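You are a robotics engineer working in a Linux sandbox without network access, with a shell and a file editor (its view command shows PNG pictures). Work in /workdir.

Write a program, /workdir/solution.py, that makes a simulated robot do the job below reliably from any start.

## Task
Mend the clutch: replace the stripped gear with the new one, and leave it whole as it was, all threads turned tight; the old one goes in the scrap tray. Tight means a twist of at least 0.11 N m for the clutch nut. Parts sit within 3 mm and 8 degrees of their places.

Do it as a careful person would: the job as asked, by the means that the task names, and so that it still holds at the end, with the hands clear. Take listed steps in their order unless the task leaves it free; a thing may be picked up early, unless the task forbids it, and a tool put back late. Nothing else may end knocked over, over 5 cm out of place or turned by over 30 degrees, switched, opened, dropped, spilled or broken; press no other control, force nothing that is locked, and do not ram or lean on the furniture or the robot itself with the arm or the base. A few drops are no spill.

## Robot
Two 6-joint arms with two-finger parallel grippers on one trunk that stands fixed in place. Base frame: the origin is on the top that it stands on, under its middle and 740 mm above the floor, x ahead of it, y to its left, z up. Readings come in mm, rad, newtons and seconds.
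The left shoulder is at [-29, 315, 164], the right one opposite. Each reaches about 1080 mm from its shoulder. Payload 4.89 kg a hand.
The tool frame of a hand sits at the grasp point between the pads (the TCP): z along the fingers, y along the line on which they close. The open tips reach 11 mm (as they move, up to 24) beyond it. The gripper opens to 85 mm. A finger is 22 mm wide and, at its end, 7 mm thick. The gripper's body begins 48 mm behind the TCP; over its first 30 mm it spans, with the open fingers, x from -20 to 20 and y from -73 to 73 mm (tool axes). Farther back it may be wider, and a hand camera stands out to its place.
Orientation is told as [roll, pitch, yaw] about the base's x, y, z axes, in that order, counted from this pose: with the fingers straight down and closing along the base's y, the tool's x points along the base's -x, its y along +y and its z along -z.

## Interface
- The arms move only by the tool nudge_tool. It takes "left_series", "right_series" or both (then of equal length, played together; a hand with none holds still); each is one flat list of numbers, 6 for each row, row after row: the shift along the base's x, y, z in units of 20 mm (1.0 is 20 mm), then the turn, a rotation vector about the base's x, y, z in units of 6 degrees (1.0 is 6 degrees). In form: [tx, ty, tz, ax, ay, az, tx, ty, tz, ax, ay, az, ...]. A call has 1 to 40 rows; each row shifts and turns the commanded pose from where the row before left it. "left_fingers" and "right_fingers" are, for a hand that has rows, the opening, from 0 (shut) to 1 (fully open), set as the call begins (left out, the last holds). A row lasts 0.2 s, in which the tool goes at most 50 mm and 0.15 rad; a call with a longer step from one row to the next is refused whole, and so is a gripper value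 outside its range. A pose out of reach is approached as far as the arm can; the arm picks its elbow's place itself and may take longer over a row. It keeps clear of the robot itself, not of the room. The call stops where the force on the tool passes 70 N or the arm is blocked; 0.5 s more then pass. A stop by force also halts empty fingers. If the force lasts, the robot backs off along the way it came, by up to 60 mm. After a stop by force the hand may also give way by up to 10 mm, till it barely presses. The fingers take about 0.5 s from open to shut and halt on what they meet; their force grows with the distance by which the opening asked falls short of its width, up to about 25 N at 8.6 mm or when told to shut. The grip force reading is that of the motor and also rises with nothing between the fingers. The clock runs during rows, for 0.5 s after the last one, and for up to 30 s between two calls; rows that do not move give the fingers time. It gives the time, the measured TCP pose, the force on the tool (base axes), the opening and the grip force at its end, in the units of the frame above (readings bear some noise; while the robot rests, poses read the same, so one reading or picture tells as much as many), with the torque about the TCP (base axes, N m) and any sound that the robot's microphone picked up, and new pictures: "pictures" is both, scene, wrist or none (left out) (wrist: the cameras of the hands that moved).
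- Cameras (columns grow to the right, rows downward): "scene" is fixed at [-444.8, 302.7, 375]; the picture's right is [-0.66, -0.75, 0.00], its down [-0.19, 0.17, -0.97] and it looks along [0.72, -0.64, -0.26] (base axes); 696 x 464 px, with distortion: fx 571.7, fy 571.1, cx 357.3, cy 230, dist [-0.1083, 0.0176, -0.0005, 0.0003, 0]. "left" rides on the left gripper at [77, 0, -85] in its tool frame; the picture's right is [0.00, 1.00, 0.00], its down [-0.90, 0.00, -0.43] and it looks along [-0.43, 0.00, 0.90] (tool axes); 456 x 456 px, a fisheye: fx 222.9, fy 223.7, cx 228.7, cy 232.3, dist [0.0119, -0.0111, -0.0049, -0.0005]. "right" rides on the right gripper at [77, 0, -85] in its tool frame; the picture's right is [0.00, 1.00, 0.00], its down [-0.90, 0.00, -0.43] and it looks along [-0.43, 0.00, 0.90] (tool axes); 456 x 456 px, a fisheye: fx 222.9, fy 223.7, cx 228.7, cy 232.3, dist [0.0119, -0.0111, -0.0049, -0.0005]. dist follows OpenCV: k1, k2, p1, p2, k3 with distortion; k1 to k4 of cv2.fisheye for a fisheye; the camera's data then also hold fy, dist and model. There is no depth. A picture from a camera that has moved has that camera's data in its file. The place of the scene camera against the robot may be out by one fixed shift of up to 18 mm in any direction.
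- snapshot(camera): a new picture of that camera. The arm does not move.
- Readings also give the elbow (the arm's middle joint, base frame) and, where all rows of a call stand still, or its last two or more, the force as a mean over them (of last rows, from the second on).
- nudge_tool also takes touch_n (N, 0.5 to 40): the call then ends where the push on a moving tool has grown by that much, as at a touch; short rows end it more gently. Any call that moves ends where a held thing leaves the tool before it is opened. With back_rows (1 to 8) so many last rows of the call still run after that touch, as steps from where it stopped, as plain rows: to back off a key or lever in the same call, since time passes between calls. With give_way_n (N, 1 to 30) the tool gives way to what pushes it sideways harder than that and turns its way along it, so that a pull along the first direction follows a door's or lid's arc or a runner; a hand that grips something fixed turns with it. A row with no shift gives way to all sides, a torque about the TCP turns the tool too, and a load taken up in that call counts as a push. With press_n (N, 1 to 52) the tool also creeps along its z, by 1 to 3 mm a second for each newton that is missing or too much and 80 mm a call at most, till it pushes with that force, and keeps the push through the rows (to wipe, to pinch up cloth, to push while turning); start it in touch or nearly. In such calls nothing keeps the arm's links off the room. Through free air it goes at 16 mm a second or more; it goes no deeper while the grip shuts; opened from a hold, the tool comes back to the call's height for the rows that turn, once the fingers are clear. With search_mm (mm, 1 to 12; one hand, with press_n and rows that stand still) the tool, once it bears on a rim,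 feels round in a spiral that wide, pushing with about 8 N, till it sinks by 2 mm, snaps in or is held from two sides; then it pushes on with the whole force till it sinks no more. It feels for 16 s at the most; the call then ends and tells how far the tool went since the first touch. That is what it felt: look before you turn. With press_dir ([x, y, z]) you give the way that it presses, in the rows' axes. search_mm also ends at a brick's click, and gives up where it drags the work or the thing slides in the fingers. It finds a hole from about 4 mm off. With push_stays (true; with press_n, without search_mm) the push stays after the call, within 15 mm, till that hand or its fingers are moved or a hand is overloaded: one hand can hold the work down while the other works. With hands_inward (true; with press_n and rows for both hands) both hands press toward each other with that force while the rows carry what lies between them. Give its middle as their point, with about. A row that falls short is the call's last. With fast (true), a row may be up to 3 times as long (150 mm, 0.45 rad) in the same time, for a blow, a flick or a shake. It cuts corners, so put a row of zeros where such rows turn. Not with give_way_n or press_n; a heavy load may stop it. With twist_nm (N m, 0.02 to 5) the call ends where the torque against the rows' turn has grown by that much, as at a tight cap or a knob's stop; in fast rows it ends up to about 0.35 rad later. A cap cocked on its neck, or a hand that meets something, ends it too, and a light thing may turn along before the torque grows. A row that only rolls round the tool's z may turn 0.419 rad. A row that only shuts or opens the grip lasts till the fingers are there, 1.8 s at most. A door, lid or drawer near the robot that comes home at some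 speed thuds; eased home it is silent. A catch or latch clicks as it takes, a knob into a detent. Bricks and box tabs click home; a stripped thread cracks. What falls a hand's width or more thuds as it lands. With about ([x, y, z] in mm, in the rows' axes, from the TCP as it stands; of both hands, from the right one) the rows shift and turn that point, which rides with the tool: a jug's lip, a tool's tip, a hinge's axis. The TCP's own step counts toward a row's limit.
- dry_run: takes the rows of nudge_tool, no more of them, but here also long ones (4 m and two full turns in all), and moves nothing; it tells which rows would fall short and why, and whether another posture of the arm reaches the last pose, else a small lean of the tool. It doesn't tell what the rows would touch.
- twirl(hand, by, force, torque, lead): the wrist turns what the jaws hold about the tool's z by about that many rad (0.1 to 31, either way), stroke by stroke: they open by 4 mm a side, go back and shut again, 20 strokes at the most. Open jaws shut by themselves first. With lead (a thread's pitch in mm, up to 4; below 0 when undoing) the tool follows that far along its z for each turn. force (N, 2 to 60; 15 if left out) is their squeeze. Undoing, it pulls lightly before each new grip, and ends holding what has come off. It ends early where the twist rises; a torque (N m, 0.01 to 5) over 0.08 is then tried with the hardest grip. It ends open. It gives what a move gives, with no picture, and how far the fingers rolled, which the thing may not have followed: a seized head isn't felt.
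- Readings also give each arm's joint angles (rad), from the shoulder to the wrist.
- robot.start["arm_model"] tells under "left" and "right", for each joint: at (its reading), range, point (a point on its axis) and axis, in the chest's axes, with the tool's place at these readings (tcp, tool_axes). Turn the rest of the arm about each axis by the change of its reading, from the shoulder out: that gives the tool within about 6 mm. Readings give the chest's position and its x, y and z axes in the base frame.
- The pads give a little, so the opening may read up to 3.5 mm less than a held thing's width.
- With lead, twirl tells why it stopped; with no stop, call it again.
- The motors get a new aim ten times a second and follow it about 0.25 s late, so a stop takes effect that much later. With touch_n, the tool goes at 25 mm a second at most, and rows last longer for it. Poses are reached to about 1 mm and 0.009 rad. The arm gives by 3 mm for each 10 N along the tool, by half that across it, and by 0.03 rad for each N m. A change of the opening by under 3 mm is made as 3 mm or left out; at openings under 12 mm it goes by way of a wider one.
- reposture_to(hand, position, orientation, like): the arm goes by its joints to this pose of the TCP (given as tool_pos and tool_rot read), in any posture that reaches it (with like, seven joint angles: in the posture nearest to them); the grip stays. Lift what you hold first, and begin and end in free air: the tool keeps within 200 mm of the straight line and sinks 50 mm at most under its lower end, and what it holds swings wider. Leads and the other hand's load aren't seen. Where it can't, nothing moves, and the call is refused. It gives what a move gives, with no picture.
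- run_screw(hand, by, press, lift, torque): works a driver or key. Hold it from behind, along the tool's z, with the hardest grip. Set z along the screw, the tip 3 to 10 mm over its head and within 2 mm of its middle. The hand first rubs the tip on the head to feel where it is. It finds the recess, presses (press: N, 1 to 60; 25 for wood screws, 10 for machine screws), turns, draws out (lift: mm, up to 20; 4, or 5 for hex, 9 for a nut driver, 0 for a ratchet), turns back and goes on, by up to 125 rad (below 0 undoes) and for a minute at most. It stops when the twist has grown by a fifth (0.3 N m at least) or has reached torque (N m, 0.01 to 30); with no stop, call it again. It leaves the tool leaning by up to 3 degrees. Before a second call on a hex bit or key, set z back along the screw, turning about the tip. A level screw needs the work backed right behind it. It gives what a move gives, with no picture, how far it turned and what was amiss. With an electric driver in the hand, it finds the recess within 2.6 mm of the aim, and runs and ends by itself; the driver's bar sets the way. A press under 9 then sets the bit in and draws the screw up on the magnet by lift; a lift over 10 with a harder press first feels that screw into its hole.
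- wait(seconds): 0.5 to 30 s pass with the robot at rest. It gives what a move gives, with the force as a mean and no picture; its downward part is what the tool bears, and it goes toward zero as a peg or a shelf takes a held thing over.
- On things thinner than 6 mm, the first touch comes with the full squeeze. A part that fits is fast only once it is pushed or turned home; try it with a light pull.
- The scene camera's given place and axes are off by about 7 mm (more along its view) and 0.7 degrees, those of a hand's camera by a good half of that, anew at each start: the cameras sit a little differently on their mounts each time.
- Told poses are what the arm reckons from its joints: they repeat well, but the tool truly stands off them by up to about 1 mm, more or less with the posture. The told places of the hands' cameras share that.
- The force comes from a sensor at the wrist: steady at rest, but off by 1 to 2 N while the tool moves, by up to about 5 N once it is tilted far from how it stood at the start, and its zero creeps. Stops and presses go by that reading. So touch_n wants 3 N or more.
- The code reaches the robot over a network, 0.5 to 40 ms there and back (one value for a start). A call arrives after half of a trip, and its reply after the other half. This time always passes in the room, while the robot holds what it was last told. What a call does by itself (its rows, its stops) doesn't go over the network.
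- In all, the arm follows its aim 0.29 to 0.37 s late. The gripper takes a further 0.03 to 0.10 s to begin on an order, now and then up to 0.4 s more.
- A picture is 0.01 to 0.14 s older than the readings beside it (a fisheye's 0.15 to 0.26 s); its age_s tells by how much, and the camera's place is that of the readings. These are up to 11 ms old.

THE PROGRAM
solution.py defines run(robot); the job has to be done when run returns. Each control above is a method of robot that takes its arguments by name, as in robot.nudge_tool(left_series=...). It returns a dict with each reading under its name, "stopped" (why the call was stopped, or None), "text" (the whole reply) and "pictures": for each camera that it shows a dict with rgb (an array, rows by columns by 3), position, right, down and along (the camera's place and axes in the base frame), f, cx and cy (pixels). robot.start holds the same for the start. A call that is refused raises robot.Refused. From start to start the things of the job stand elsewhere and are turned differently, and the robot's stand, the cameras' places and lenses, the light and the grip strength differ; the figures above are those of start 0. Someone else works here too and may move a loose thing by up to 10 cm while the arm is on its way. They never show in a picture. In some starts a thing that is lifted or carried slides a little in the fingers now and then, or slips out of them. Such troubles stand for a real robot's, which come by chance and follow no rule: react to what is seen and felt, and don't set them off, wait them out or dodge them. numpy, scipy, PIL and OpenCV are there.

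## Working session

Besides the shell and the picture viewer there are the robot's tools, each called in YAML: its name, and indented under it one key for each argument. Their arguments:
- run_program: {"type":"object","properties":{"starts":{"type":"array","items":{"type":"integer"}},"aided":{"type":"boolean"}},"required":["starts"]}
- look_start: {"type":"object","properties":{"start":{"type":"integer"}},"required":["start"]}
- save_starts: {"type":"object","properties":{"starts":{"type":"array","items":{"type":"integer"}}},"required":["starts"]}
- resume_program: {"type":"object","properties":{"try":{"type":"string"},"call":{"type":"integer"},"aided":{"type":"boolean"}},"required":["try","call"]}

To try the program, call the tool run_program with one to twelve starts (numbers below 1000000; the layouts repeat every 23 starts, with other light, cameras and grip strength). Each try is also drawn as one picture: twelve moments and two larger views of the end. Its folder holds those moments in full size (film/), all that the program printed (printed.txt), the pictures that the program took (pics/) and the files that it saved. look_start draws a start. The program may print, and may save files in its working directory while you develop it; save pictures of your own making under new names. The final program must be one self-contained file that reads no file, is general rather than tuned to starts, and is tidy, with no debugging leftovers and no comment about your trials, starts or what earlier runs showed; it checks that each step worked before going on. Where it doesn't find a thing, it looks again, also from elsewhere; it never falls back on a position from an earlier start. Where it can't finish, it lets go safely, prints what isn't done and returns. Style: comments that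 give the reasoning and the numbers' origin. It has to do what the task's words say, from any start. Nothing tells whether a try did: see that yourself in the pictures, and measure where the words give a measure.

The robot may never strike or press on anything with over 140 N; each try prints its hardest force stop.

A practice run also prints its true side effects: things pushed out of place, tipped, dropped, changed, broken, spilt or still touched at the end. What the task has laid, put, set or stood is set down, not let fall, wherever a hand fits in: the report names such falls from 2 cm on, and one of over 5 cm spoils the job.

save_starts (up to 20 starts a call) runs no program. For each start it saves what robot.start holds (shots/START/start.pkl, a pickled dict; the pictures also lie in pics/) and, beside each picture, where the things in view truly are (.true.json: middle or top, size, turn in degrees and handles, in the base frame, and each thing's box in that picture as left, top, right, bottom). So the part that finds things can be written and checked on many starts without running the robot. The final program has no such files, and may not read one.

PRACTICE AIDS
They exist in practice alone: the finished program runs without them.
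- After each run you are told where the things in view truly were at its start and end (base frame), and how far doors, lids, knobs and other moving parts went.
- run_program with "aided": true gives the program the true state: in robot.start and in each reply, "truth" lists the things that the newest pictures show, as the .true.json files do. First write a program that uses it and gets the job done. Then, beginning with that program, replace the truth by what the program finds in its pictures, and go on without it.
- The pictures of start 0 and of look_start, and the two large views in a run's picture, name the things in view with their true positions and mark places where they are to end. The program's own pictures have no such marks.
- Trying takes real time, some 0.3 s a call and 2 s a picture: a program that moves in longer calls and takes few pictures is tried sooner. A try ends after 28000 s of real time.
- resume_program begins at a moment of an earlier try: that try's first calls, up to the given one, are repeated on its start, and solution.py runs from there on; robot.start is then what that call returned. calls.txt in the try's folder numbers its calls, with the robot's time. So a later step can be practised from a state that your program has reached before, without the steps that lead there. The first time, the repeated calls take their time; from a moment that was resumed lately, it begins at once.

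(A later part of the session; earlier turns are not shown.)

```bash
cd /workdir && cat src/c_eye.py
```

```text
# ---------------------------------------------------------------------------------------------
# The things, as measured in pictures and by touch
# ---------------------------------------------------------------------------------------------

DIRECTIONS = unit_vector(np.arange(0, 360, 10)).T
SHAFT_TOP = 101.0
NUT_FREE = 97.5          # underside of the nut when it rests on the start of the thread
TRAY_FLOOR, TRAY_RIM = 4.0, 22.0
STAND_PLATE, STAND_SEAT = 6.0, 13.0
# The unit as upright cylinders: distance from the shaft toward the motor, radius and top.
UNIT_POSTS = [(-30, 27, 60), (-10, 24, 56), (32, 22, 68), (0, 26, 70), (0, 12, 112)]


@dataclass
class Edge:
    """An upright wall from low to top, in its thing's frame, at which a colour layer changes.

    Seen from above, a wall that faces the camera ends at its foot, and any other at its top.
    Along the normal the layer falls (sign 1) or rises (-1).
    """
    layer: str
    points: np.ndarray
    normals: np.ndarray
    low: float
    top: float
    sign: int = 1


def arc(layer, radius, low, top, sign=1, centre=0.0, span=(0, 360)):
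    count = max(int(np.radians(span[1] - span[0]) * radius / 2), 24)
    normals = unit_vector(span[0] + (np.arange(count) + 0.5) / count * (span[1] - span[0])).T
    return Edge(layer, radius * normals + (centre, 0.0), normals, low, top, sign)


def side(layer, bearing, offset, span, low, top):
    along = np.arange(span[0], span[1] + 0.1, 2.0)[:, None] * unit_vector(bearing + 90)
    normals = np.tile(unit_vector(bearing), (len(along), 1))
    return Edge(layer, offset * normals + along, normals, low, top)


# The unit is found by what is fixed to it: the ends of the blue housing and of the red motor plate.
UNIT_EDGES = [arc("blue", 25.6, 0, 51, centre=-29.5, span=(80, 280)),
              arc("red", 19.5, 50.5, 53.5, centre=31.9, span=(-90, 90)),
              side("red", 90, 19.5, (-32, -18), 50.5, 53.5), side("red", -90, 19.5, (18, 32), 50.5, 53.5)]
TRAY_EDGES = [side("green", bearing, 48.5, (-40, 40), 0, TRAY_RIM) for bearing in (0, 90, 180, 270)]


@dataclass(eq=False)
class Part:
    name: str
    width: float     # where it is gripped
    radius: float
    height: float
    tips: float      # height of the gripping fingertips over its underside
    seat: float      # height of its underside when it is in place
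    edges: list
    rims: tuple = ()     # radius and height of each rim, for a part that can land other than upright
    tilts: tuple = ()    # at which it can then rest
    on_shaft: bool = True
    lost: bool = False
    xy: np.ndarray = None
    z: float = 0.0
    regrips: int = 0

    @property
    def is_gear(self):
        return self.name.endswith("gear")

    def hull(self, tilt, bearing):
        """Points round the rims, from the part's middle, with its top tilted toward a bearing."""
        points = np.vstack([at_height(radius * DIRECTIONS, z - self.height / 2) for radius, z in self.rims])
        return Rotation.from_euler("yz", [tilt, bearing], degrees=True).apply(points)


def make_parts():
    # The first edge is the one to measure by. The plate is as grey as the mat, and teeth blur a
    # gear's outline, so these go by their dark bores.
    return (Part("clutch nut", 21.5, 11, 13, 2.5, 92, [arc("red", 10.6, 5, 13)],
                 rims=((5.3, 0), (10.7, 5.4), (10.7, 13)), tilts=(0, 45, 90, 180)),
            Part("clutch spring", 11, 5.5, 14, 2.5, 78, [arc("yellow", 5.3, 0, 14)],
                 rims=((5.3, 0), (5.3, 14)), tilts=(0, 90)),
            Part("pressure plate", 16, 18, 13, 5.5, 65, [arc("least", 3.1, 13, 13, sign=-1)]),
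            Part("stripped gear", 49, 24.5, 7, 0.5, 58, [arc("dark", 24.2, 0, 7)]),
            Part("new gear", 49, 24.5, 7, 0.0, 58, [arc("least", 3.1, 7, 7, sign=-1), arc("least", 24.8, 3, 7)],
                 on_shaft=False, z=STAND_SEAT))


# ---------------------------------------------------------------------------------------------
# Seeing
# ---------------------------------------------------------------------------------------------

TABLE_AREA = (-60.0, 340.0, -490.0, 120.0)   # from the table's rear edge to the leaflet
LEAFLET_X = 230.0                            # the leaflet stands at the mat's far edge, no nearer than this
MAT_GRID = np.stack(np.meshgrid(np.arange(0, 331, 10.0), np.arange(-400, 1, 10.0)), -1).reshape(-1, 2)
# Hue and its allowance once the mat is made neutral; the light shifts it by about 5 degrees.
HUES = {"red": (-10, 14), "yellow": (44, 13), "green": (137, 25), "blue": (206, 20), "orange": (14, 10)}
MOUNT_SPREAD = np.array([4.0, 4.0, 8.0, 0.4, 0.4, 0.4])   # the stated errors of a hand's camera


def at_height(xy, z):
    return np.concatenate([xy, np.broadcast_to(z, xy.shape[:-1])[..., None]], -1)


def turned(xy, yaw):
    return xy @ np.array([unit_vector(yaw), unit_vector(yaw + 90)])


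@dataclass
class Trace:
    """Where the visible points of a thing's edges were found in a picture."""
    points: np.ndarray     # in the thing's frame, as are the normals
    normals: np.ndarray
    heights: np.ndarray
    rays: np.ndarray       # in the camera's axes, so that they hold when its mount is corrected
    clear: np.ndarray      # whether the layer changes there as it should
    signs: np.ndarray
    numbers: np.ndarray    # of the edges


class View:
    """A picture of the hand's camera, split into colour layers."""

    def __init__(self, picture, mount):
        self.picture = picture
        self.remount(mount)
        rgb = cv2.GaussianBlur(picture["rgb"].astype(np.float32), (0, 0), 0.7)
        # The mat serves as a grey card. The fingers fill the picture from row 260 on.
        pixels = self.project(at_height(MAT_GRID, 0.0))
        seen = pixels[self.inside(pixels) & (pixels[:, 1] < 260)].astype(int)
        card = rgb[seen[:, 1], seen[:, 0]] if len(seen) > 30 else rgb[100:260, 100:360].reshape(-1, 3)
        rgb /= np.maximum(np.median(card, axis=0), 10.0)
        most, least = rgb.max(axis=2), rgb.min(axis=2)
        colour = (most - least) / (most + 0.15)   # the addend keeps noise in the dark from counting
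        hue = cv2.cvtColor(rgb, cv2.COLOR_RGB2HSV)[..., 0]
        self.layers = {name: colour * np.clip((width - np.abs(wrap(hue - middle))) / 4, 0, 1)
                       for name, (middle, width) in HUES.items()}
        self.layers.update(least=least, dark=np.clip(0.8 - most, 0, 0.45), colour=colour)

    def remount(self, mount):
        """Correct the camera's given place by a shift and a turn, both in its own axes."""
        axes = np.array([self.picture[name] for name in ("right", "down", "along")], float)
        self.place = self.picture["position"] + mount[:3] @ axes
        self.axes = Rotation.from_rotvec(mount[3:], degrees=True).as_matrix() @ axes

    def project(self, points):
        lens = self.picture
        local = (points - self.place) @ self.axes.T
        aside = np.hypot(local[..., 0], local[..., 1]) + 1e-9
        angle = np.minimum(np.arctan2(aside, local[..., 2]), 1.3)
        scale = angle * np.polyval([*lens["dist"][::-1], 1.0], angle ** 2) / aside
        return local[..., :2] * scale[..., None] * (lens["f"], lens["fy"]) + (lens["cx"], lens["cy"])

    def inside(self, pixels):
        """The lens lights a circle of about 1.1 widths across, cut off at the picture's sides."""
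        size = self.picture["rgb"].shape[0]
        offset = pixels - size / 2
        return (np.abs(offset).max(axis=-1) < size / 2 - 2) & (np.linalg.norm(offset, axis=-1) < 0.52 * size)

    def sample(self, layer, points):
        pixels = self.project(points)
        return ndimage.map_coordinates(self.layers[layer], [pixels[..., 1], pixels[..., 0]], order=1)

    def pixel_size(self, xy, z):
        return np.linalg.norm(self.place - [*xy[:2], z]) / self.picture["f"]

    def hidden(self, points, discs):
        """Which points lie behind level discs, each given as (x, y, radius, z)."""
        hidden = ~self.inside(self.project(points))
        for x, y, radius, z in discs:
            share = (z - points[:, 2:]) / (self.place[2] - points[:, 2:])
            passing = points + share * (self.place - points)
            hidden |= (share[:, 0] > 0) & (np.linalg.norm(passing[:, :2] - (x, y), axis=1) < radius + 1.5)
        return hidden

    def candidates(self, edges, z, area, yaws, count):
        """The places (x, y, yaw) at which the edges match the picture best, to about 1.5 mm."""
        step = 1.5
        half = int(max(np.linalg.norm(edge.points, axis=1).max() for edge in edges) / step) + 4
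        xs, ys = (np.arange(low - half * step, high + half * step, step) for low, high in (area[:2], area[2:]))
        grid = np.stack(np.meshgrid(xs, ys, indexing="ij"), -1)
        plans = [self.sample(edge.layer, at_height(grid, z + edge.top)) for edge in edges]
        scores = np.zeros((len(yaws), *grid.shape[:2]), np.float32)
        for score, yaw in zip(scores, yaws):
            for edge, plan in zip(edges, plans):
                kernel = np.zeros((2 * half + 1,) * 2, np.float32)
                for k in (-2, -1, 1, 2):
                    cells = np.rint(turned(edge.points / step + k * edge.normals, yaw)).astype(int) + half
                    np.add.at(kernel, tuple(cells.T), -np.sign(k) * edge.sign)
                score += cv2.filter2D(plan, -1, kernel)
        scores, grid = scores[:, half:-half, half:-half], grid[half:-half, half:-half]
        best = scores.max(axis=0)
        peaks = np.argwhere((best == ndimage.maximum_filter(best, 9)) & (best > 0))
        peaks = sorted(peaks, key=lambda peak: -best[tuple(peak)])[:count]
        return [np.array([*grid[i, j], yaws[scores[:, i, j].argmax()]]) for i, j in peaks]

    def trace(self, edges, place, z, reach, discs=()):
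        """Find each point of the edges where its layer is steepest, up to reach to either side."""
        steps = np.arange(-reach - 2, reach + 2.1, 0.25)   # with 2 mm, or 8 steps, to spare at each end
        columns = []
        for number, edge in enumerate(edges):
            points, normals = turned(edge.points, place[2]) + place[:2], turned(edge.normals, place[2])
            facing = np.sum((self.place[:2] - points) * normals, axis=1) > 0
            heights = z + np.where(facing, edge.low, edge.top)
            probes = at_height(points[:, None] + steps[:, None] * normals[:, None], heights[:, None])
            profiles = edge.sign * self.sample(edge.layer, probes)
            slopes = -ndimage.gaussian_filter1d(profiles, 2.5, order=1, axis=1)
            every, best = np.arange(len(points)), slopes[:, 8:-8].argmax(axis=1) + 8
            before, peak, after = (slopes[every, best + k] for k in (-1, 0, 1))
            shifts = steps[best] + 0.125 * np.clip((after - before) / (2 * peak - before - after + 1e-9), -1, 1)
            rays = (at_height(points + shifts[:, None] * normals, heights) - self.place) @ self.axes.T
            clear = profiles[every, best - 8] - profiles[every, best + 8] > 0.07
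            visible = ~self.hidden(at_height(points, heights), discs)
            columns.append([column[visible] for column in (edge.points, edge.normals, heights, rays, clear,
                                                           every * 0 + edge.sign, every * 0 + number)])
        return Trace(*map(np.concatenate, zip(*columns)))

    def misses(self, trace, place, swell):
        """How far outside its edge each traced point lies. Blur lets bright things swell a little."""
        rays = trace.rays @ self.axes
        met = self.place[:2] + rays[:, :2] * ((trace.heights - self.place[2]) / rays[:, 2])[:, None]
        local = turned(met - place[:2], -place[2])
        return np.sum((local - trace.points) * trace.normals, axis=1) - swell * trace.signs

    def fit(self, edges, place, z, discs=lambda place: ()):
        """Draw a place to the edges in the picture. Gives the new place and the swell."""
        values = np.append(place, 0.0)
        for reach in (5.0, 4.0, 3.0):
            trace = self.trace(edges, values[:3], z, reach + abs(values[3]), discs(values))
            if trace.clear.sum() < 8:
                break
            yaw = values[2]

            def misses(values):
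                # The two weak terms hold the yaw of a round thing, and the swell of a half hidden one.
                return [*self.misses(trace, values[:3], values[3])[trace.clear], 0.3 * (values[2] - yaw), 0.5 * values[3]]

            values = optimize.least_squares(misses, values, loss="soft_l1", f_scale=0.4, xtol=1e-5).x
        return values[:3], values[3]

    def match(self, edges, place, swell, z, within, discs=()):
        """The share of the edges' points that are found where they belong."""
        trace = self.trace(edges, place, z, 3 * within + abs(swell), discs)
        if len(trace.points) < 0.5 * sum(len(edge.points) for edge in edges):
            return 0.0
        good = trace.clear & (np.abs(self.misses(trace, place, swell)) < within)
        shares = [good[trace.numbers == n].mean() for n in set(trace.numbers) if np.sum(trace.numbers == n) > 10]
        return float(min(good.mean(), min(shares, default=0.0) + 0.25))

    def ring(self, layer, xy, radius, z=0.0):
        return self.sample(layer, at_height(xy[:2] + radius * DIRECTIONS, z))

    def flatten(self, points, z):
        """Where the sight lines through points meet a level plane."""
        return self.place[:2] + (points - self.place)[:, :2] * (self.place[2] - z) / (self.place[2] - points[:, 2:])

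    def outline(self, layer, xy, z):
        """How far the patch of a colour at a place reaches in each direction, on a level plane."""
        grid = xy + np.stack(np.meshgrid(*[np.arange(-40, 40.1, 0.4)] * 2), -1)
        colour, least = (self.sample(name, at_height(grid, z)) for name in (layer, "least"))
        core = (colour > 0.25) & (np.linalg.norm(grid - xy, axis=-1) < 25)
        if not core.any():
            return None
        # Lit or shaded, a coloured part is much darker than the mat in its weakest channel.
        dark = least < (np.median(least[core]) + np.median(least)) / 2
        patches, _ = ndimage.label(ndimage.binary_dilation(colour > 0.25, iterations=4) & dark)
        if not patches[core].any():
            return None
        return (grid[patches == np.bincount(patches[core])[1:].argmax() + 1] @ DIRECTIONS.T).max(axis=0)

    def room(self, points):
        """Each point's distance from anything but bare mat, which is plain and of the grey card's shade."""
        step = 2.0
        xs, ys = np.arange(*TABLE_AREA[:2], step), np.arange(*TABLE_AREA[2:], step)
        plan = at_height(np.stack(np.meshgrid(xs, ys, indexing="ij"), -1), 0.0)
        least = self.sample("least", plan)
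        busy = ((self.sample("colour", plan) > 0.25) | (least < 0.45) | (least > 1.45)
                | (ndimage.gaussian_gradient_magnitude(least, 1.5) > 0.025))
        cells = (points - (xs[0], ys[0])) / step
        return step * ndimage.map_coordinates(ndimage.distance_transform_edt(~busy), np.moveaxis(cells, -1, 0), order=0)


class Eye:
    """Finds the things in views, and knows how the camera truly sits on the hand."""

    def __init__(self):
        self.mount = np.zeros(6)
        self.calibrated = False
        self.sightings = []

    def view(self, picture):
        return View(picture, self.mount)

    def find(self, view, edges, z, yaws, near=None, rough=False, discs=lambda place: (), allowed=lambda place: True):
        """Places (x, y, yaw) that look like a thing, the best first: within 25 mm of near, or anywhere."""
        area = TABLE_AREA if near is None else (near[0] - 25, near[0] + 25, near[1] - 25, near[1] + 25)
        size = max(np.linalg.norm(edge.points, axis=1).max() for edge in edges)
        # Until the mount is known, sizes in the picture may be off by a twelfth.
        slack = size * (0.08 if rough or not self.calibrated else 0.04)
        finds = []
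        for start in list(filter(allowed, view.candidates(edges, z, area, yaws, 60)))[:6]:
            place, swell = view.fit(edges, start, z, discs)
            pixel = view.pixel_size(place, z + edges[0].top)
            share = view.match(edges, place, swell, z, max(1.2 * pixel, 0.7 * slack), discs(place))
            if share > 0.65 and abs(swell) < pixel + slack and allowed(place):
                finds.append((share, place))
            if share > 0.9 and finds and place[0] < LEAFLET_X:
                break
        return [place for _, place in sorted(finds, key=lambda find: -min(find[0], 0.9))]

    @staticmethod
    def stack_discs(unit, stack):
        """What stands on the shaft and may hide the unit's edges."""
        discs = [(*unit[:2], 18.0, 58.0)]
        for part in stack:
            discs += [(*unit[:2], part.radius, part.seat + share * part.height) for share in (0.0, 0.7, 1.4)]
        return discs

    def find_unit(self, view, stack, near=None):
        places = self.find(view, UNIT_EDGES, 0.0, np.arange(-180, 180, 8.0), near,
                           discs=lambda place: self.stack_discs(place, stack))
        return next(iter(places), None)

    def find_tray(self, view):
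        return next(iter(self.find(view, TRAY_EDGES, 0.0, np.arange(0, 90, 6.0), rough=True)), None)

    @staticmethod
    def on_stand(view, xy):
        return np.mean(view.ring("orange", xy, 30.0, STAND_PLATE) > 0.3) > 0.4

    @staticmethod
    def like_plate(view, xy, z):
        """Any dark spot looks like the plate's bore, but only the bore has a plain hub and a rim all round."""
        bore = np.percentile(view.ring("least", xy, 5.8, z + 13), 10) - view.ring("least", xy, 1.0, z + 13).min()
        across = [view.ring("least", xy, radius, z + 3) for radius in range(16, 21)]
        rim = np.percentile(np.abs(np.diff(across, axis=0)).sum(axis=0), 25)
        # Seen from afar, a plate has at least twice these contrasts, and other marks at most half.
        return bore > 0.08 and rim > 0.03 and bore * rim > 0.008 and np.mean(view.ring("colour", xy, 14, z + 3) < 0.25) > 0.8

    def confirmed(self, view, part, xy):
        """The leaflet shows all the parts as well, but higher up, so two sight lines disagree on a print."""
        self.sightings.append((part, view.place, xy))
        return any(other is part and distance(camera, view.place) > 70 and distance(place, xy) < 3.5
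                   for other, camera, place in self.sightings)

    def find_part(self, view, part, near=None, allowed=lambda place: True):
        def plausible(place):
            return allowed(place) and (part.name != "pressure plate" or self.like_plate(view, place, part.z))

        for place in self.find(view, part.edges, part.z, [0.0], near, allowed=plausible):
            exact = view.fit(part.edges[:1], place, part.z)[0]
            xy = (exact if distance(exact, place) < 3 else place)[:2]
            expected = near is not None and distance(xy, near) < 6
            if xy[0] < LEAFLET_X or expected or self.on_stand(view, xy) or self.confirmed(view, part, xy):
                return xy
        return None

    @staticmethod
    def posture(views, part):
        """The place, tilt and bearing in which a part best gives its outlines in views from several sides."""
        level = part.z + part.height / 2
        outlines = [(view, view.outline(part.edges[0].layer, part.xy, level)) for view in views]
        outlines = [pair for pair in outlines if pair[1] is not None]
        if len(outlines) < 2:
            return None

        def misses(values, tilt):
            x, y, bearing, swell = values
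            hull = part.hull(tilt, bearing)
            hull += (x, y, part.z - hull[:, 2].min())
            return np.concatenate([(view.flatten(hull, level) @ DIRECTIONS.T).max(axis=0) + swell - outline
                                   for view, outline in outlines] + [[2 * swell]])

        fits = [(optimize.least_squares(misses, [*part.xy, bearing, 0.0], args=(tilt,), x_scale=[1, 1, 10, 1],
                                        loss="soft_l1", f_scale=0.4, max_nfev=15), tilt)
                for tilt in part.tilts for bearing in range(0, 360, 60 if tilt % 180 else 360)]
        fit, tilt = min(fits, key=lambda pair: pair[0].cost * (1.3 if pair[1] else 1.0))   # in doubt, upright
        Eye.debug = [(t, round(min(f.cost for f, u in fits if u == t), 1)) for t in part.tilts], np.round([np.mean(np.abs(fit.fun)), fit.x[3]], 2)
        return (fit.x[:2], tilt, fit.x[2]) if np.mean(np.abs(fit.fun)) < 0.7 else None

    def held_shift(self, view, part, underside, yaw):
        """How far a held part seems to lie ahead of its place, or None if it is not seen there.

        The camera looks at it aslant, so a slide along the fingers shows as such a shift too.
        """
        edge = part.edges[0]
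        if edge.sign > 0:   # the pads hide the flanks of an outline
            free = np.abs(edge.normals[:, 1]) < 0.8
            edge = replace(edge, points=edge.points[free], normals=edge.normals[free])
        place, swell = view.fit([edge], np.append(underside[:2], yaw), underside[2])
        if abs(swell) > 2.0 or view.match([edge], place, swell, underside[2], 1.5) < 0.5:
            return None
        return float((place[:2] - underside[:2]) @ unit_vector(yaw))

    def calibrate(self, views, places, stack):
        """Find the mount with which views from all sides agree on the unit, and tell its place."""
        values = np.array([*self.mount, *places[-1], 0.0])

        def misses(values, traces):
            for view in views:
                view.remount(values[:6])
            return np.concatenate([values[:6] / MOUNT_SPREAD] + [view.misses(trace, values[6:9], values[9])[trace.clear]
                                                                 for view, trace in zip(views, traces)])

        for reach in (6.0, 3.0, 2.0):
            traces = [view.trace(UNIT_EDGES, place, 0.0, reach, self.stack_discs(place, stack))
                      for view, place in zip(views, places)]
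            values = optimize.least_squares(misses, values, args=(traces,), loss="soft_l1", f_scale=0.4, x_scale="jac").x
            misses(values, traces)
            places = [values[6:9]] * len(views)
        unit, discs = places[0], self.stack_discs(places[0], stack)
        if min(view.match(UNIT_EDGES, unit, values[9], 0.0, 1.0, discs) for view in views) < 0.65:
            return None
        self.mount, self.calibrated = values[:6], True
        return unit
```

```bash
cd /workdir && sed -n 1,340p src/d_job.py
```

```text
# ---------------------------------------------------------------------------------------------
# The job
# ---------------------------------------------------------------------------------------------

ATTEMPTS = 8
SURVEY_POSES = [(200, -180, CLEAR_Z, 0, 0), (150, -180, CLEAR_Z, -90, 0), (170, -300, 300, -180, 0),
                (220, -80, 220, 0, 0), (230, -300, 220, 0, 0), (120, -200, 220, 0, 0), (110, -180, 220, -200, 0)]
PITCHES = (0.0, -8.0, 8.0, -16.0, 16.0, -24.0, 24.0)   # leaning, the hand reaches places beside the robot
MOST_LEAN = 70.0       # with the fingertips on the mat, the gripper's body is then 10 mm over it
ROBOT_POSTS = [(0.0, 0.0, 60.0, 100.0), (60.0, -420.0, 100.0, 100.0)]   # the mast and the right arm's base
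# The unit lies loose, and turns on the mat under 0.0054 N m for each newton that bears on it. Shut
# fingertips that press on the nut hold it still, and slip at about 0.0047 N m for each newton:
# with this press at 0.23 N m, which is twice the twist asked for and does the thread no harm.
NUT_PRESS = 48.0
TIGHT = 0.16           # N m; the 0.11 asked for, and the noise of the reading under that press
FREE_TURNS = 6.3       # the thread has a pitch of 1 mm, and takes the nut for 5.5 mm


def yaws_near(yaw, spacing=20):
    """All usable yaws, the nearest to the given one first."""
    return sorted(np.arange(YAW_MIN, YAW_MAX + 1, spacing), key=lambda other: abs(other - yaw))


class Job:
    def __init__(self, robot):
        self.robot = robot
        self.hand = Hand(robot)
        self.eye = Eye()
        self.nut, self.spring, self.plate, self.old_gear, self.new_gear = self.parts = make_parts()
        self.unit = None       # x and y of the shaft, and the bearing of the motor from it
        self.home = None       # the same, for where the unit belongs
        self.tray = None       # x, y and yaw
        self.stand = None      # x and y
        self.overview = None
        self.carried = None    # the part that should be in the hand
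        self.held = None       # the middle of its underside, in the tool frame
        self.nut_top = None    # TCP height at which the shut fingers touch the tight nut
        self.turns = 0.0       # how far the nut is undone

    # ----- knowing where things are -----

    def view(self):
        return self.eye.view(self.hand.picture())

    def stack(self):
        return [part for part in self.parts if part.on_shaft]

    def first_way(self, poses, then=lambda pose: ()):
        for pose in poses:
            way = self.hand.way_to(pose, then(np.asarray(pose, float)))
            if way is not None:
                return np.asarray(pose, float), way
        raise Retry("the arm reaches none of the poses that would do")

    def look_at(self, xy, yaws, z=TRAVEL_Z, back=40.0):
        """View a place from close by. With the hand 40 mm beyond it, a held part does not hide it."""
        poses = [[*(xy[:2] + beyond * unit_vector(yaw)), height, yaw, 0.0]
                 for height in (z, z + 70) for yaw in yaws for beyond in (back, back - 40, back + 40)]
        self.hand.go(*self.first_way(poses)[1])
        return self.view()

    def survey(self, *finders):
        """Look from above, and from elsewhere if need be, until each finder has found its thing."""
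        for pose in SURVEY_POSES:
            way = self.hand.way_to(pose)
            if way is None:
                continue
            self.hand.go(*way)
            view = self.view()
            if pose == SURVEY_POSES[0] or self.overview is None:
                self.overview = view
            finders = [finder for finder in finders if not finder(view)]
            if not finders:
                return True
        return False

    def spot_unit(self, view, near=None):
        found = self.eye.find_unit(view, self.stack(), near)
        if found is None:
            return False
        # The work itself shifts the unit by a few millimetres between looks; more is someone else's doing.
        if self.home is None or distance(found, self.unit) > 25:
            self.home = found.copy()
        self.unit = found
        return True

    def spot_tray(self, view):
        found = self.eye.find_tray(view)
        self.tray = self.tray if found is None else found
        return found is not None

    def in_tray(self, xy, margin=0.0):
        return self.tray is not None and np.abs(turned(xy - self.tray[:2], -self.tray[2])).max() < 46 - margin

    def spot_part(self, view, part, near=None):
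        posts = np.array(ROBOT_POSTS + self.unit_posts() + self.part_posts(but=part))

        def free(place):
            return (np.all(np.linalg.norm(posts[:, :2] - place[:2], axis=1) > posts[:, 2])
                    and not view.hidden(at_height(place[None, :2], part.z + part.height), posts)[0])

        found = self.eye.find_part(view, part, near, free)
        if found is None:
            return False
        on_stand = part is self.new_gear and self.eye.on_stand(view, found)
        z = STAND_SEAT if on_stand else TRAY_FLOOR if self.in_tray(found) else 0.0
        # At another height than was thought, the same sight line meets it elsewhere.
        part.xy = found + (view.place[:2] - found) * (z - part.z) / (view.place[2] - part.z - part.height)
        part.z = z
        if on_stand:
            self.stand = part.xy
        return True

    def find_things(self, *parts):
        finders = [lambda view, part=part: self.unit is not None and self.spot_part(view, part) for part in parts]
        if not self.survey(self.spot_unit, self.spot_tray, *finders):
            names = [part.name for part in parts] + ["drive unit", "scrap tray"]
            raise Trouble("one of these is not to be found: " + ", ".join(names))

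    def look_at_unit(self, yaws):
        """Measure the unit from close by, until two looks agree: someone may just be moving it."""
        for _ in range(ATTEMPTS):
            before = self.unit
            view = self.look_at(before, yaws)
            if not self.spot_unit(view, before):
                self.find_things()
            elif distance(self.unit, before) < 4:
                return view
        raise Trouble("the drive unit cannot be measured")

    def calibrate(self):
        """The camera sits up to a centimetre off its given place. Views from all sides tell how."""
        views, places = [], []
        for yaw, z, back in ((60, 220, 40), (-30, TRAVEL_Z, 40), (-30, TRAVEL_Z, -20), (-120, 220, 80),
                             (-120, TRAVEL_Z, 40), (-210, TRAVEL_Z, 40), (-210, TRAVEL_Z, -20)):
            view = self.look_at(self.unit, yaws_near(yaw)[:5], z, back)
            place = self.eye.find_unit(view, self.stack(), self.unit)
            if place is not None:
                views.append(view)
                places.append(place)
        unit = self.eye.calibrate(views, places, self.stack()) if len(views) >= 5 else None
        if unit is None:
            raise Retry("the views of the drive unit do not agree")
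        self.unit, self.home = unit, unit.copy()
        self.find_things(self.new_gear)

    def unit_posts(self, place=None):
        place = self.unit if place is None else place
        return [(*(place[:2] + along * unit_vector(place[2])), radius, top) for along, radius, top in UNIT_POSTS]

    def part_posts(self, but=None):
        return [(*part.xy, part.radius, part.z + part.height)
                for part in self.parts if part.xy is not None and part is not but]

    def other_posts(self, but=None):
        """What stands on the mat besides the unit, as upright cylinders (x, y, radius, top)."""
        rim = np.vstack([edge.points for edge in TRAY_EDGES])[::4]
        posts = [(*point, 3.0, TRAY_RIM) for point in turned(rim, self.tray[2]) + self.tray[:2]]
        return posts + [(*self.stand, 45.0, STAND_PLATE)] + self.part_posts(but)

    # ----- poses for gripping -----

    def grip_pose(self, part, xy, z, yaw, pitch=0.0):
        """The pose in which the fingers hold a part whose underside is at z."""
        dip = 11 * abs(np.sin(np.radians(pitch)))   # a leaning finger's corner is lower than its middle
        tips = max(z + part.tips, 1.5) + dip
        return np.array([*([*xy[:2], tips] - tip_reach(part.width) * attitude(yaw, pitch)[:, 2]), yaw, pitch])

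    def shaft_yaws(self, part):
        """Yaws for work on the shaft. Fingers round a gear have to keep away from the pinion."""
        if not part.is_gear:
            return yaws_near(self.hand.pose[3])
        yaws = [wrap(self.unit[2] + half + off, YAW_MIN) for off in (0, 15, -15, 30, -30) for half in (0, 180)]
        return [yaw for yaw in yaws if yaw <= YAW_MAX]

    def table_yaw(self, xy):
        """Near the leaflet, the hand turns its flat back to it. Elsewhere it stays as it is."""
        return 0.0 if xy[0] > LEAFLET_X - 30 else self.hand.pose[3]

    def table_poses(self, part, xy, z, pitches, yaw):
        """Grip poses for a part off the unit: upright ones with room to spare and near the yaw first."""
        posts = np.array(self.unit_posts() + self.other_posts(but=part))
        for pitch in pitches:
            # A hand that leans far over must not lean toward the leaflet.
            poses = [self.grip_pose(part, xy, z, other, pitch) for other in yaws_near(yaw, 15) if pitch < 30 or abs(other) >= 80]
            gaps = [clearance(pose, part.width + 14, posts) for pose in poses]
            yield from (poses[i] for i in np.argsort(np.negative(gaps), kind="stable") if gaps[i] > 0)

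    # ----- taking parts -----

    def close_on(self, part, pose):
        """Sink round a part with open fingers and grip it. Tells the force reading with empty fingers."""
        hand = self.hand
        if hand.feel_down(pose[2], step=4.0):
            raise Retry(f"the fingers met something on their way to the {part.name}")
        empty = hand.weigh()
        # 9 mm short of the width is the full squeeze. Should the part slip out, the 6 mm shaft stays free.
        hand.fingers(max(part.width - 9, 7.5))
        if abs(hand.width - part.width) > 2:
            part.on_shaft = part.on_shaft and not part.lost
            raise Retry(f"the fingers did not find the {part.name}")
        hand.held_width = hand.width
        return empty

    def in_hand(self, xy, z):
        """A gripped part's point in the tool frame. Closing fingers centre the part between them."""
        return self.hand.axes.T @ (np.array([*xy[:2], z]) - self.hand.position) * (1, 0, 1)

    def note_grip(self, part, underside):
        self.held = underside
        self.carried, part.on_shaft, part.lost, part.xy = part, False, False, None

    def take_from_shaft(self, part):
        hand = self.hand
        z = NUT_FREE if part is self.nut else part.seat
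        self.look_at_unit(self.shaft_yaws(part))
        pose, _ = self.first_way([self.grip_pose(part, self.unit, z, yaw) for yaw in self.shaft_yaws(part)])
        hand.go(raised(pose, TRAVEL_Z - pose[2]), raised(pose, 20), opening=part.width + 14)
        empty = self.close_on(part, pose)
        # The parts weigh next to nothing and the unit 4.5 N, so a short lift tells if it hangs on.
        hand.go(raised(pose, 3), step=2.0)
        if hand.weigh() - empty > 2.5:
            hand.go(pose, step=2.0)
            if part is self.nut:
                self.turns -= 1.0
            raise Retry(f"the {part.name} still holds on to the shaft")
        self.note_grip(part, self.in_hand(self.unit, z + 3))
        hand.rise(hand.aim[2] + SHAFT_TOP + 4 - z, step=5.0)   # slowly: the bore has little play

    def take_from_table(self, part):
        hand = self.hand
        yaw = self.table_yaw(part.xy)
        for _ in range(ATTEMPTS):
            hovers = (raised(pose, 45) for pose in self.table_poses(part, part.xy, part.z, PITCHES, yaw))
            hover, way = self.first_way(hovers, lambda pose: [raised(pose, -45)])
            hand.go(*way, opening=part.width + 14)
            before = part.xy
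            if not self.spot_part(self.view(), part, before):
                self.find_things(part)
                unseen = distance(part.xy, before) < 10   # it is there, but not to be seen from that side
                yaw = wrap(hover[3] + 100, YAW_MIN) if unseen else self.table_yaw(part.xy)
            elif distance(part.xy, before) < 4:
                pose = self.grip_pose(part, part.xy, part.z, *hover[3:])
                hand.go(raised(pose, 25))
                self.close_on(part, pose)
                self.note_grip(part, self.in_hand(part.xy, part.z))
                hand.rise(hand.aim[2] + 15, step=5.0)
                return
        raise Trouble(f"the {part.name} cannot be measured")

    def locate(self, part):
        if part.xy is None:
            part.z = 0.0
            self.find_things(part)

    def fetch(self, part):
        if part.on_shaft:
            self.take_from_shaft(part)
            return
        self.locate(part)
        if part.tilts:
            self.stand_up(part)
        self.take_from_table(part)

    # ----- putting parts down -----

    def held_pose(self, xy, z, yaw, pitch=0.0):
        """The pose that brings the held part's underside to the given place."""
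        return np.array([*([*xy[:2], z] - attitude(yaw, pitch) @ self.held), yaw, pitch])

    def release(self, part, room):
        # Opened a little at first, the pads guide a part that has crept up between them.
        self.hand.fingers(self.hand.width + 3.5)
        self.hand.fingers(part.width + room)
        self.carried = None

    def way_down(self, xy, z, poses):
        hovers = (self.held_pose(xy, z + 25, *pose[3:]) for pose in poses)
        return self.first_way(hovers, lambda pose: [raised(pose, -27)])[1]

    def set_down(self, part, xy, z, way, room=10.0):
        hand, hover = self.hand, way[-1]
        hand.go(*way)
        # A part that has slid in the fingers touches a little sooner, or the fingertips touch first.
        if hand.feel_down(hover[2] - 15, step=3.0) or not hand.feel_down(hover[2] - 32 - part.tips):
            raise Retry(f"the {part.name} did not meet the surface where it should")
        self.release(part, room)
        part.xy, part.z = np.array(xy[:2]), z
        hand.go(raised(hand.pose, 45), step=15.0)

    def free_spots(self, part):
        """Bare places on the mat, near the unit but with room for the hand, the best first."""
        posts = np.array(ROBOT_POSTS + self.unit_posts() + self.other_posts(but=part))
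        gaps = (np.linalg.norm(MAT_GRID[:, None] - posts[:, :2], axis=2) - posts[:, 2]).min(axis=1)
        # The leaflet's foot hardly shows against the mat, but its shadow and its print do.
        from_leaflet = np.maximum(LEAFLET_X - MAT_GRID[:, 0], 35 + self.overview.room(MAT_GRID + (35, 0)))
        good = (gaps > part.radius + 20) & (self.overview.room(MAT_GRID) > part.radius + 6) & (from_leaflet > 55)
        good &= np.linalg.norm(MAT_GRID - self.tray[:2], axis=1) > 70
        # To turn freely, the hand needs this much room from things, leaflet, mast and right arm.
        lacks = [part.radius + 50 - gaps, 70 - from_leaflet, 150 - np.linalg.norm(MAT_GRID - ROBOT_POSTS[0][:2], axis=1),
                 220 - np.linalg.norm(MAT_GRID - ROBOT_POSTS[1][:2], axis=1)]
        cost = np.linalg.norm(MAT_GRID - self.unit[:2], axis=1) + 3 * np.maximum(lacks, 0).sum(axis=0)
        return MAT_GRID[good][np.argsort(cost[good])]

    def lay_aside(self, part, pitch=None):
        if pitch is None:
            pitch = min(PITCHES, key=lambda other: abs(other - self.hand.pose[4]))
        for xy in self.free_spots(part)[::3]:
            # The place has to suit the hand as it leans now, and upright fingers later on.
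            poses, upright = (list(self.table_poses(part, xy, 0.0, [lean], self.table_yaw(xy)))[:4] for lean in (pitch, 0.0))
            try:
                self.first_way(raised(pose, -3) for pose in upright)
                way = self.way_down(xy, 0.0, poses)
            except Retry:
                continue
            self.set_down(part, xy, 0.0, way)
            return
        raise Trouble(f"there is no room for the {part.name}")

    def scrap(self, part):
        for _ in range(ATTEMPTS):
            before = self.tray
            if not self.spot_tray(self.look_at(before, yaws_near(self.hand.pose[3]), back=70.0)):
                self.find_things()
            if distance(self.tray, before) < 6:
                break
        poses = self.table_poses(part, self.tray[:2], TRAY_FLOOR, [0.0], self.table_yaw(self.tray))
        self.set_down(part, self.tray, TRAY_FLOOR, self.way_down(self.tray, TRAY_FLOOR, poses), room=7.0)

    def check_grip(self, part, view):
        """Have a part taken anew if the fingers lean or it has slid in them: the bore must meet the shaft."""
        hand = self.hand
        shift = self.eye.held_shift(view, part, hand.position + hand.axes @ self.held, hand.pose[3])
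        # Past the third time the fault is more likely the picture's, and touch has to tell.
        if (shift is None or abs(shift) > 2.0) and part.regrips < 3:
            part.regrips += 1
            raise Retry(f"the {part.name} has slid in the fingers")
```

```bash
cd /workdir && sed -n 340,660p src/d_job.py
```

```text
    def mount(self, part):
        """Thread the held part onto the shaft and lower it to its seat."""
        hand = self.hand
        if abs(hand.pose[4]) > 3:
            self.lay_aside(part)
            self.take_from_table(part)
        seat = NUT_FREE if part is self.nut else part.seat
        for attempt in range(3):
            self.check_grip(part, self.look_at_unit(self.shaft_yaws(part)))
            # Each new attempt turns a gear by half a tooth, in case it stood on the pinion's teeth.
            hovers = (self.held_pose(self.unit, SHAFT_TOP + 5, yaw - 3.5 * attempt) for yaw in self.shaft_yaws(part))
            hover, _ = self.first_way(hovers, lambda pose: [raised(pose, seat - SHAFT_TOP - 5)])
            hand.go(raised(hover, TRAVEL_Z - hover[2]))
            hand.settle(hover)
            level = hover[2] - SHAFT_TOP - 5   # TCP height less the height of the part's underside
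            if hand.feel_down(level + SHAFT_TOP - 6) and hand.position[2] > level + SHAFT_TOP - 2.8:
                # It stands on the chamfers: a light press lets it slide to the middle.
                hand.play(STILL * 5, press_n=6.0, give_way_n=1.0)
                if hand.position[2] > level + SHAFT_TOP - 2.5:
                    hand.rise(TRAVEL_Z)
                    continue
            if part is not self.nut:
                hand.feel_down(level + seat + 4, step=2.0)
                hand.feel_down(level + seat - 4)
            if hand.position[2] < level + seat + 2.5:
                self.release(part, 10.0)
                part.on_shaft = True
                hand.rise(TRAVEL_Z, step=15.0)
                return
            hand.rise(TRAVEL_Z, step=5.0)
        raise Retry(f"the {part.name} did not go down the shaft")

    def take_off(self, part):
        """Bring a part from the shaft to the mat, or the stripped gear to the tray."""
        if part is self.nut and part.on_shaft:
            self.run_nut(FREE_TURNS)
        if not part.on_shaft:
            self.locate(part)
        if part.on_shaft or part is self.old_gear and not self.in_tray(part.xy, part.radius - 3):
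            self.fetch(part)
            (self.scrap if part is self.old_gear else self.lay_aside)(part)

    def put_on(self, part):
        self.fetch(part)
        self.mount(part)

    # ----- a part that has tipped over -----

    def posture(self, part):
        """Look at a part from all sides. Tells by how much it is tilted, and toward which bearing."""
        posts = self.unit_posts()
        first = self.hand.pose[3]
        for attempt in range(3):
            views = [self.look_at(part.xy, yaws_near(yaw), back=-30.0)
                     for yaw in sorted(np.array([40, -80, -200]) + 20 * attempt, key=lambda yaw: abs(yaw - first))]
            found = self.eye.posture([view for view in views if not view.hidden(at_height(part.xy[None], 0.0), posts)[0]], part)
            if found:
                part.xy = found[0]
                return found[1:]
            self.find_things(part)
        return 0, 0.0   # hemmed in, it shows no clean outline; the look before the grip has to tell

    def stand_up(self, part):
        for _ in range(ATTEMPTS):
            tilt, bearing = self.posture(part)
            if tilt == 0:
                return
            self.tip_back(part, tilt, bearing)
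        raise Trouble(f"the {part.name} does not stay upright")

    def tip_back(self, part, tilt, bearing):
        """Grip a part across its axis, lean the hand over by up to 80 degrees, and set it down again.

        From the last few degrees it settles by itself. Upside down, it takes two such turns.
        """
        hand = self.hand
        posts = self.unit_posts() + self.other_posts(but=part)
        yaws = yaws_near(hand.pose[3]) if tilt == 180 else [wrap(bearing + 180, YAW_MIN)]
        grips = [(yaw, pitch, min(tilt, MOST_LEAN - pitch)) for pitch in (-8.0, 0.0) for yaw in yaws]
        # Where none of these can be had, the part is first carried to an open place as it lies.
        for yaw, pitch, lean in grips + [(wrap(bearing + half, YAW_MIN), 0.0, 0.0) for half in (0, 180)]:
            # Before and after the turn, the lower corner of the 22 mm fingers is to be 1 mm over the mat.
            angles = np.radians([pitch, pitch + lean])
            heights = np.array([-part.hull(now, 0.0)[:, 2].min() for now in (tilt, tilt - lean)]) + (0.0, lean / 40)
            across, depth = np.linalg.pinv(np.c_[np.sin(angles), np.cos(angles)]) @ (heights - 1 - 11 * np.abs(np.sin(angles)))
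            middle = np.array([across, 0.0, tip_reach(part.width) - depth])
            pose = np.array([*([*part.xy, part.z + heights[0]] - attitude(yaw, pitch) @ middle), yaw, pitch])
            way = yaw <= YAW_MAX and clearance(pose, part.width + 14, posts) > 0 and hand.way_to(raised(pose, 25), [pose])
            if way:
                hand.go(*way, opening=part.width + 14)
                self.close_on(part, pose)
                self.note_grip(part, middle - heights[1] * attitude(yaw, pitch + lean)[2])
                self.lay_aside(part, pitch + lean)
                return
        raise Trouble(f"the {part.name} lies where the fingers cannot stand it up")

    # ----- the nut -----

    def free_yaws(self, xy):
        """The longest run of yaws through which the hand can turn the nut at a place."""
        usable = [yaw for yaw in np.arange(YAW_MIN, YAW_MAX + 1, 20) if self.hand.way_to([*xy[:2], 112.0, yaw, 0.0])]
        run = max(np.split(usable, np.flatnonzero(np.diff(usable) > 20) + 1), key=len)
        if len(run) < 6:
            raise Retry("the hand has no room to turn the nut")
        return run[0] + 5, run[-1] - 5

    def touch_nut(self, yaw):
        """Set the shut fingers on top of the nut and tell the height of the TCP."""
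        hand = self.hand
        self.look_at_unit(yaws_near(yaw))
        over = np.array([*self.unit[:2], 140.0, yaw, 0.0])
        hand.travel(raised(over, TRAVEL_Z - over[2]), opening=0)
        hand.settle(over, within=0.7)
        if not hand.feel_down(124.0):   # the tight nut is met near 129
            raise Retry("the nut is not under the fingers")
        return hand.position[2]

    def press_on_nut(self):
        hand = self.hand
        hand.play(STILL * 4, press_n=NUT_PRESS, push_stays=True)
        # The arm gives sideways by 1.5 mm for each 10 N; yielding that much leaves a straight push.
        hand.play([[*(0.15 * hand.force[:2]), 0, 0, 0, 0]] + STILL * 2, press_n=NUT_PRESS, push_stays=True)

    def twist_nut(self, degrees, count):
        """Turn the pressing fingertips on in small steps, and tell the mean twist against them."""
        twists = []
        for _ in range(count):
            self.hand.play(self.hand.roll_rows(degrees, 3.0), press_n=NUT_PRESS, push_stays=True)
            twists.append(-np.sign(degrees) * self.hand.twist)
        return np.mean(twists)

    def loosen_nut(self):
        hand = self.hand
        top = self.touch_nut(self.free_yaws(self.unit)[0])
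        self.nut_top = top - self.turns
        self.press_on_nut()
        hand.play(hand.roll_rows(50.0, 10.0), press_n=NUT_PRESS, push_stays=True)
        if self.twist_nut(5.0, 2) > 0.12:
            raise Retry("the nut does not come loose")
        self.turns += 60 / 360
        hand.rise(TRAVEL_Z)

    def run_nut(self, turns):
        """Run the loose nut, stroke by stroke, until it is undone by so many turns."""
        if abs(turns - self.turns) < 0.05:
            return
        hand = self.hand
        low, high = self.free_yaws(self.unit)
        start, way = (low, 1) if turns > self.turns else (high, -1)
        self.look_at_unit(yaws_near(start))
        hand.travel([*self.unit[:2], TRAVEL_Z, start, 0.0], opening=self.nut.width + 12)
        while way * (turns - self.turns) > 0.05:
            if abs(start - hand.pose[3]) > 10:
                hand.play(hand.roll_rows(start - hand.pose[3], 23.0))
            hand.go([*self.unit[:2], 121.0 + min(self.turns, 5.5), start, 0.0], step=10.0)
            hand.fingers(0)
            if abs(hand.width - self.nut.width) > 3:
                raise Retry("the fingers did not find the nut")
            # The light press keeps the unit from turning along, and the nut on its thread.
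            sweep = way * min(high - low, 360 * abs(turns - self.turns))
            hand.play(STILL * 2 + hand.roll_rows(sweep, 23.0), press_n=7.0)
            self.turns += sweep / 360
            self.unit = np.append(hand.position[:2], self.unit[2])
            hand.fingers(self.nut.width + 12)
        hand.rise(TRAVEL_Z)

    def tighten_nut(self):
        """Run the nut down to near its seat, by its height, and turn it home under the fingertips."""
        hand = self.hand
        for _ in range(ATTEMPTS):
            if self.turns > 1.3:
                self.run_nut(0.9)
            low, high = self.free_yaws(self.unit)
            self.turns = self.touch_nut(high) - self.nut_top
            if self.turns <= 1.3:
                self.press_on_nut()
                while hand.pose[3] > low + 35:
                    hand.play(hand.roll_rows(low + 25 - hand.pose[3], 10.0),
                              press_n=NUT_PRESS, push_stays=True, twist_nm=0.12)
                    if self.twist_nut(-5.0, 4) > TIGHT:
                        hand.rise(TRAVEL_Z)
                        return
                self.turns = 0.0
            hand.rise(TRAVEL_Z)
        raise Trouble("the nut does not get tight")

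    # ----- the unit as a whole -----

    def carry_unit(self, goal):
        """Lift the unit by its tight nut, just clear of the mat, and set it down at the goal."""
        hand = self.hand
        turn = wrap(goal[2] - self.unit[2])
        yaws = [yaw for yaw in yaws_near(hand.pose[3], 30) if YAW_MIN <= yaw + turn <= YAW_MAX]

        def at_goal(pose):
            return self.grip_pose(self.nut, goal, self.nut.seat, pose[3] + turn, pose[4])

        hovers = (raised(self.grip_pose(self.nut, self.unit, self.nut.seat, yaw, pitch), 25)
                  for pitch in PITCHES for yaw in yaws)
        hover, way = self.first_way(hovers, lambda pose: [raised(pose, -27), raised(at_goal(pose), -2)])
        hand.go(*way, opening=self.nut.width + 14)
        pose = raised(hover, -25)
        self.close_on(self.nut, pose)
        hand.go(raised(pose, 7), raised(at_goal(pose), 7), step=4.0)
        self.unit = np.array(goal, float)
        hand.feel_down(pose[2] - 2)
        hand.fingers(self.nut.width + 14)
        hand.rise(TRAVEL_Z, step=15.0)
        self.look_at_unit(yaws_near(hand.pose[3]))
        if distance(self.unit, goal) > 10:
            raise Retry("the drive unit did not come along")

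    def workable(self, xy, margin):
        """Whether upright fingers get down to the gear all round a place, whichever way they face."""
        return all(self.hand.way_to([*(xy + margin * unit_vector(bearing)), 78.0, yaw, 0.0])
                   for bearing, yaw in ((0, 60), (90, -30), (180, -120), (270, -210)))

    def make_room(self):
        """Close behind the mast or beside the right arm, the arm cannot stand upright over the unit."""
        self.look_at_unit(yaws_near(self.hand.pose[3]))
        if self.workable(self.unit[:2], 8.0):
            return
        others = np.array(self.other_posts() + ROBOT_POSTS)
        for reach in (25, 40, 60, 80, 110):
            for bearing in range(0, 360, 30):
                shift = np.append(reach * unit_vector(bearing), 0.0)
                posts = np.array([post for share in (0.5, 1.0) for post in self.unit_posts(self.unit + share * shift)])
                gaps = np.linalg.norm(posts[:, None, :2] - others[:, :2], axis=2) - posts[:, 2:3] - others[:, 2]
                goal = self.unit + shift
                if gaps.min() > 0 and goal[0] > 0 and self.workable(goal[:2], 16.0):
                    self.carry_unit(goal)
                    return
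        raise Trouble("the hand has no room to work on the drive unit")

    def put_unit_back(self):
        self.look_at_unit(yaws_near(self.hand.pose[3]))
        if distance(self.unit, self.home) > 18 or abs(wrap(self.unit[2] - self.home[2])) > 14:
            self.carry_unit(self.home)

    # ----- the whole -----

    def check_scrap(self):
        self.hand.fingers(85)
        self.find_things(self.old_gear)
        if not self.in_tray(self.old_gear.xy, self.old_gear.radius - 3):
            self.take_off(self.old_gear)
            raise Retry("the stripped gear was not in the tray")

    def recover(self):
        """Get the hand empty and free, and find out anew where the unit and the tray are."""
        hand, part = self.hand, self.carried
        if part and hand.held_width:
            hand.rise(TRAVEL_Z, step=5.0)
            self.lay_aside(part)
        else:
            if part:   # it has slipped out; over the shaft it has most likely slid back down
                self.carried, part.lost, part.on_shaft = None, True, distance(hand.position, self.unit) < 6
            hand.fingers(hand.width + 10)
            hand.rise(TRAVEL_Z, step=15.0)
        self.find_things()

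    def persist(self, step, *arguments):
        for attempt in range(ATTEMPTS):
            try:
                if attempt:
                    self.recover()
                return step(*arguments)
            except Retry as why:
                print(f"{why}; trying again")
        raise Trouble("trying again did not help")

    def let_go(self):
        hand = self.hand
        if self.carried and hand.held_width:
            try:
                hand.rise(TRAVEL_Z, step=5.0)
                self.lay_aside(self.carried)
            except Trouble:
                hand.feel_down(20.0, step=3.0)
        hand.fingers(hand.width + 10)
        hand.rise(CLEAR_Z, step=15.0)

    def begin(self):
        self.hand.rise(CLEAR_Z)
        self.find_things(self.new_gear)

    def steps(self):
        return [("find the things", self.begin), ("check the camera", self.calibrate), ("make room", self.make_room),
                ("loosen the nut", self.loosen_nut),
                *((f"take off the {part.name}", self.take_off, part)
                  for part in (self.nut, self.spring, self.plate, self.old_gear)),
                *((f"put on the {part.name}", self.put_on, part)
                  for part in (self.new_gear, self.plate, self.spring, self.nut)),
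                ("tighten the nut", self.tighten_nut), ("put the unit back", self.put_unit_back),
                ("see that the stripped gear is in the tray", self.check_scrap)]


def run(robot):
    job = Job(robot)
    steps = job.steps()
    try:
        park_right_arm(robot)
        while steps:
            job.persist(*steps[0][1:])
            steps.pop(0)
        print("The clutch is mended.")
    except (Trouble, robot.Refused) as why:
        print(f"Stopped, as {why}. Not done: {'; '.join(step[0] for step in steps)}.")
        try:
            job.let_go()
        except (Trouble, robot.Refused) as why:
            print(f"The hand could not get clear, as {why}.")
```

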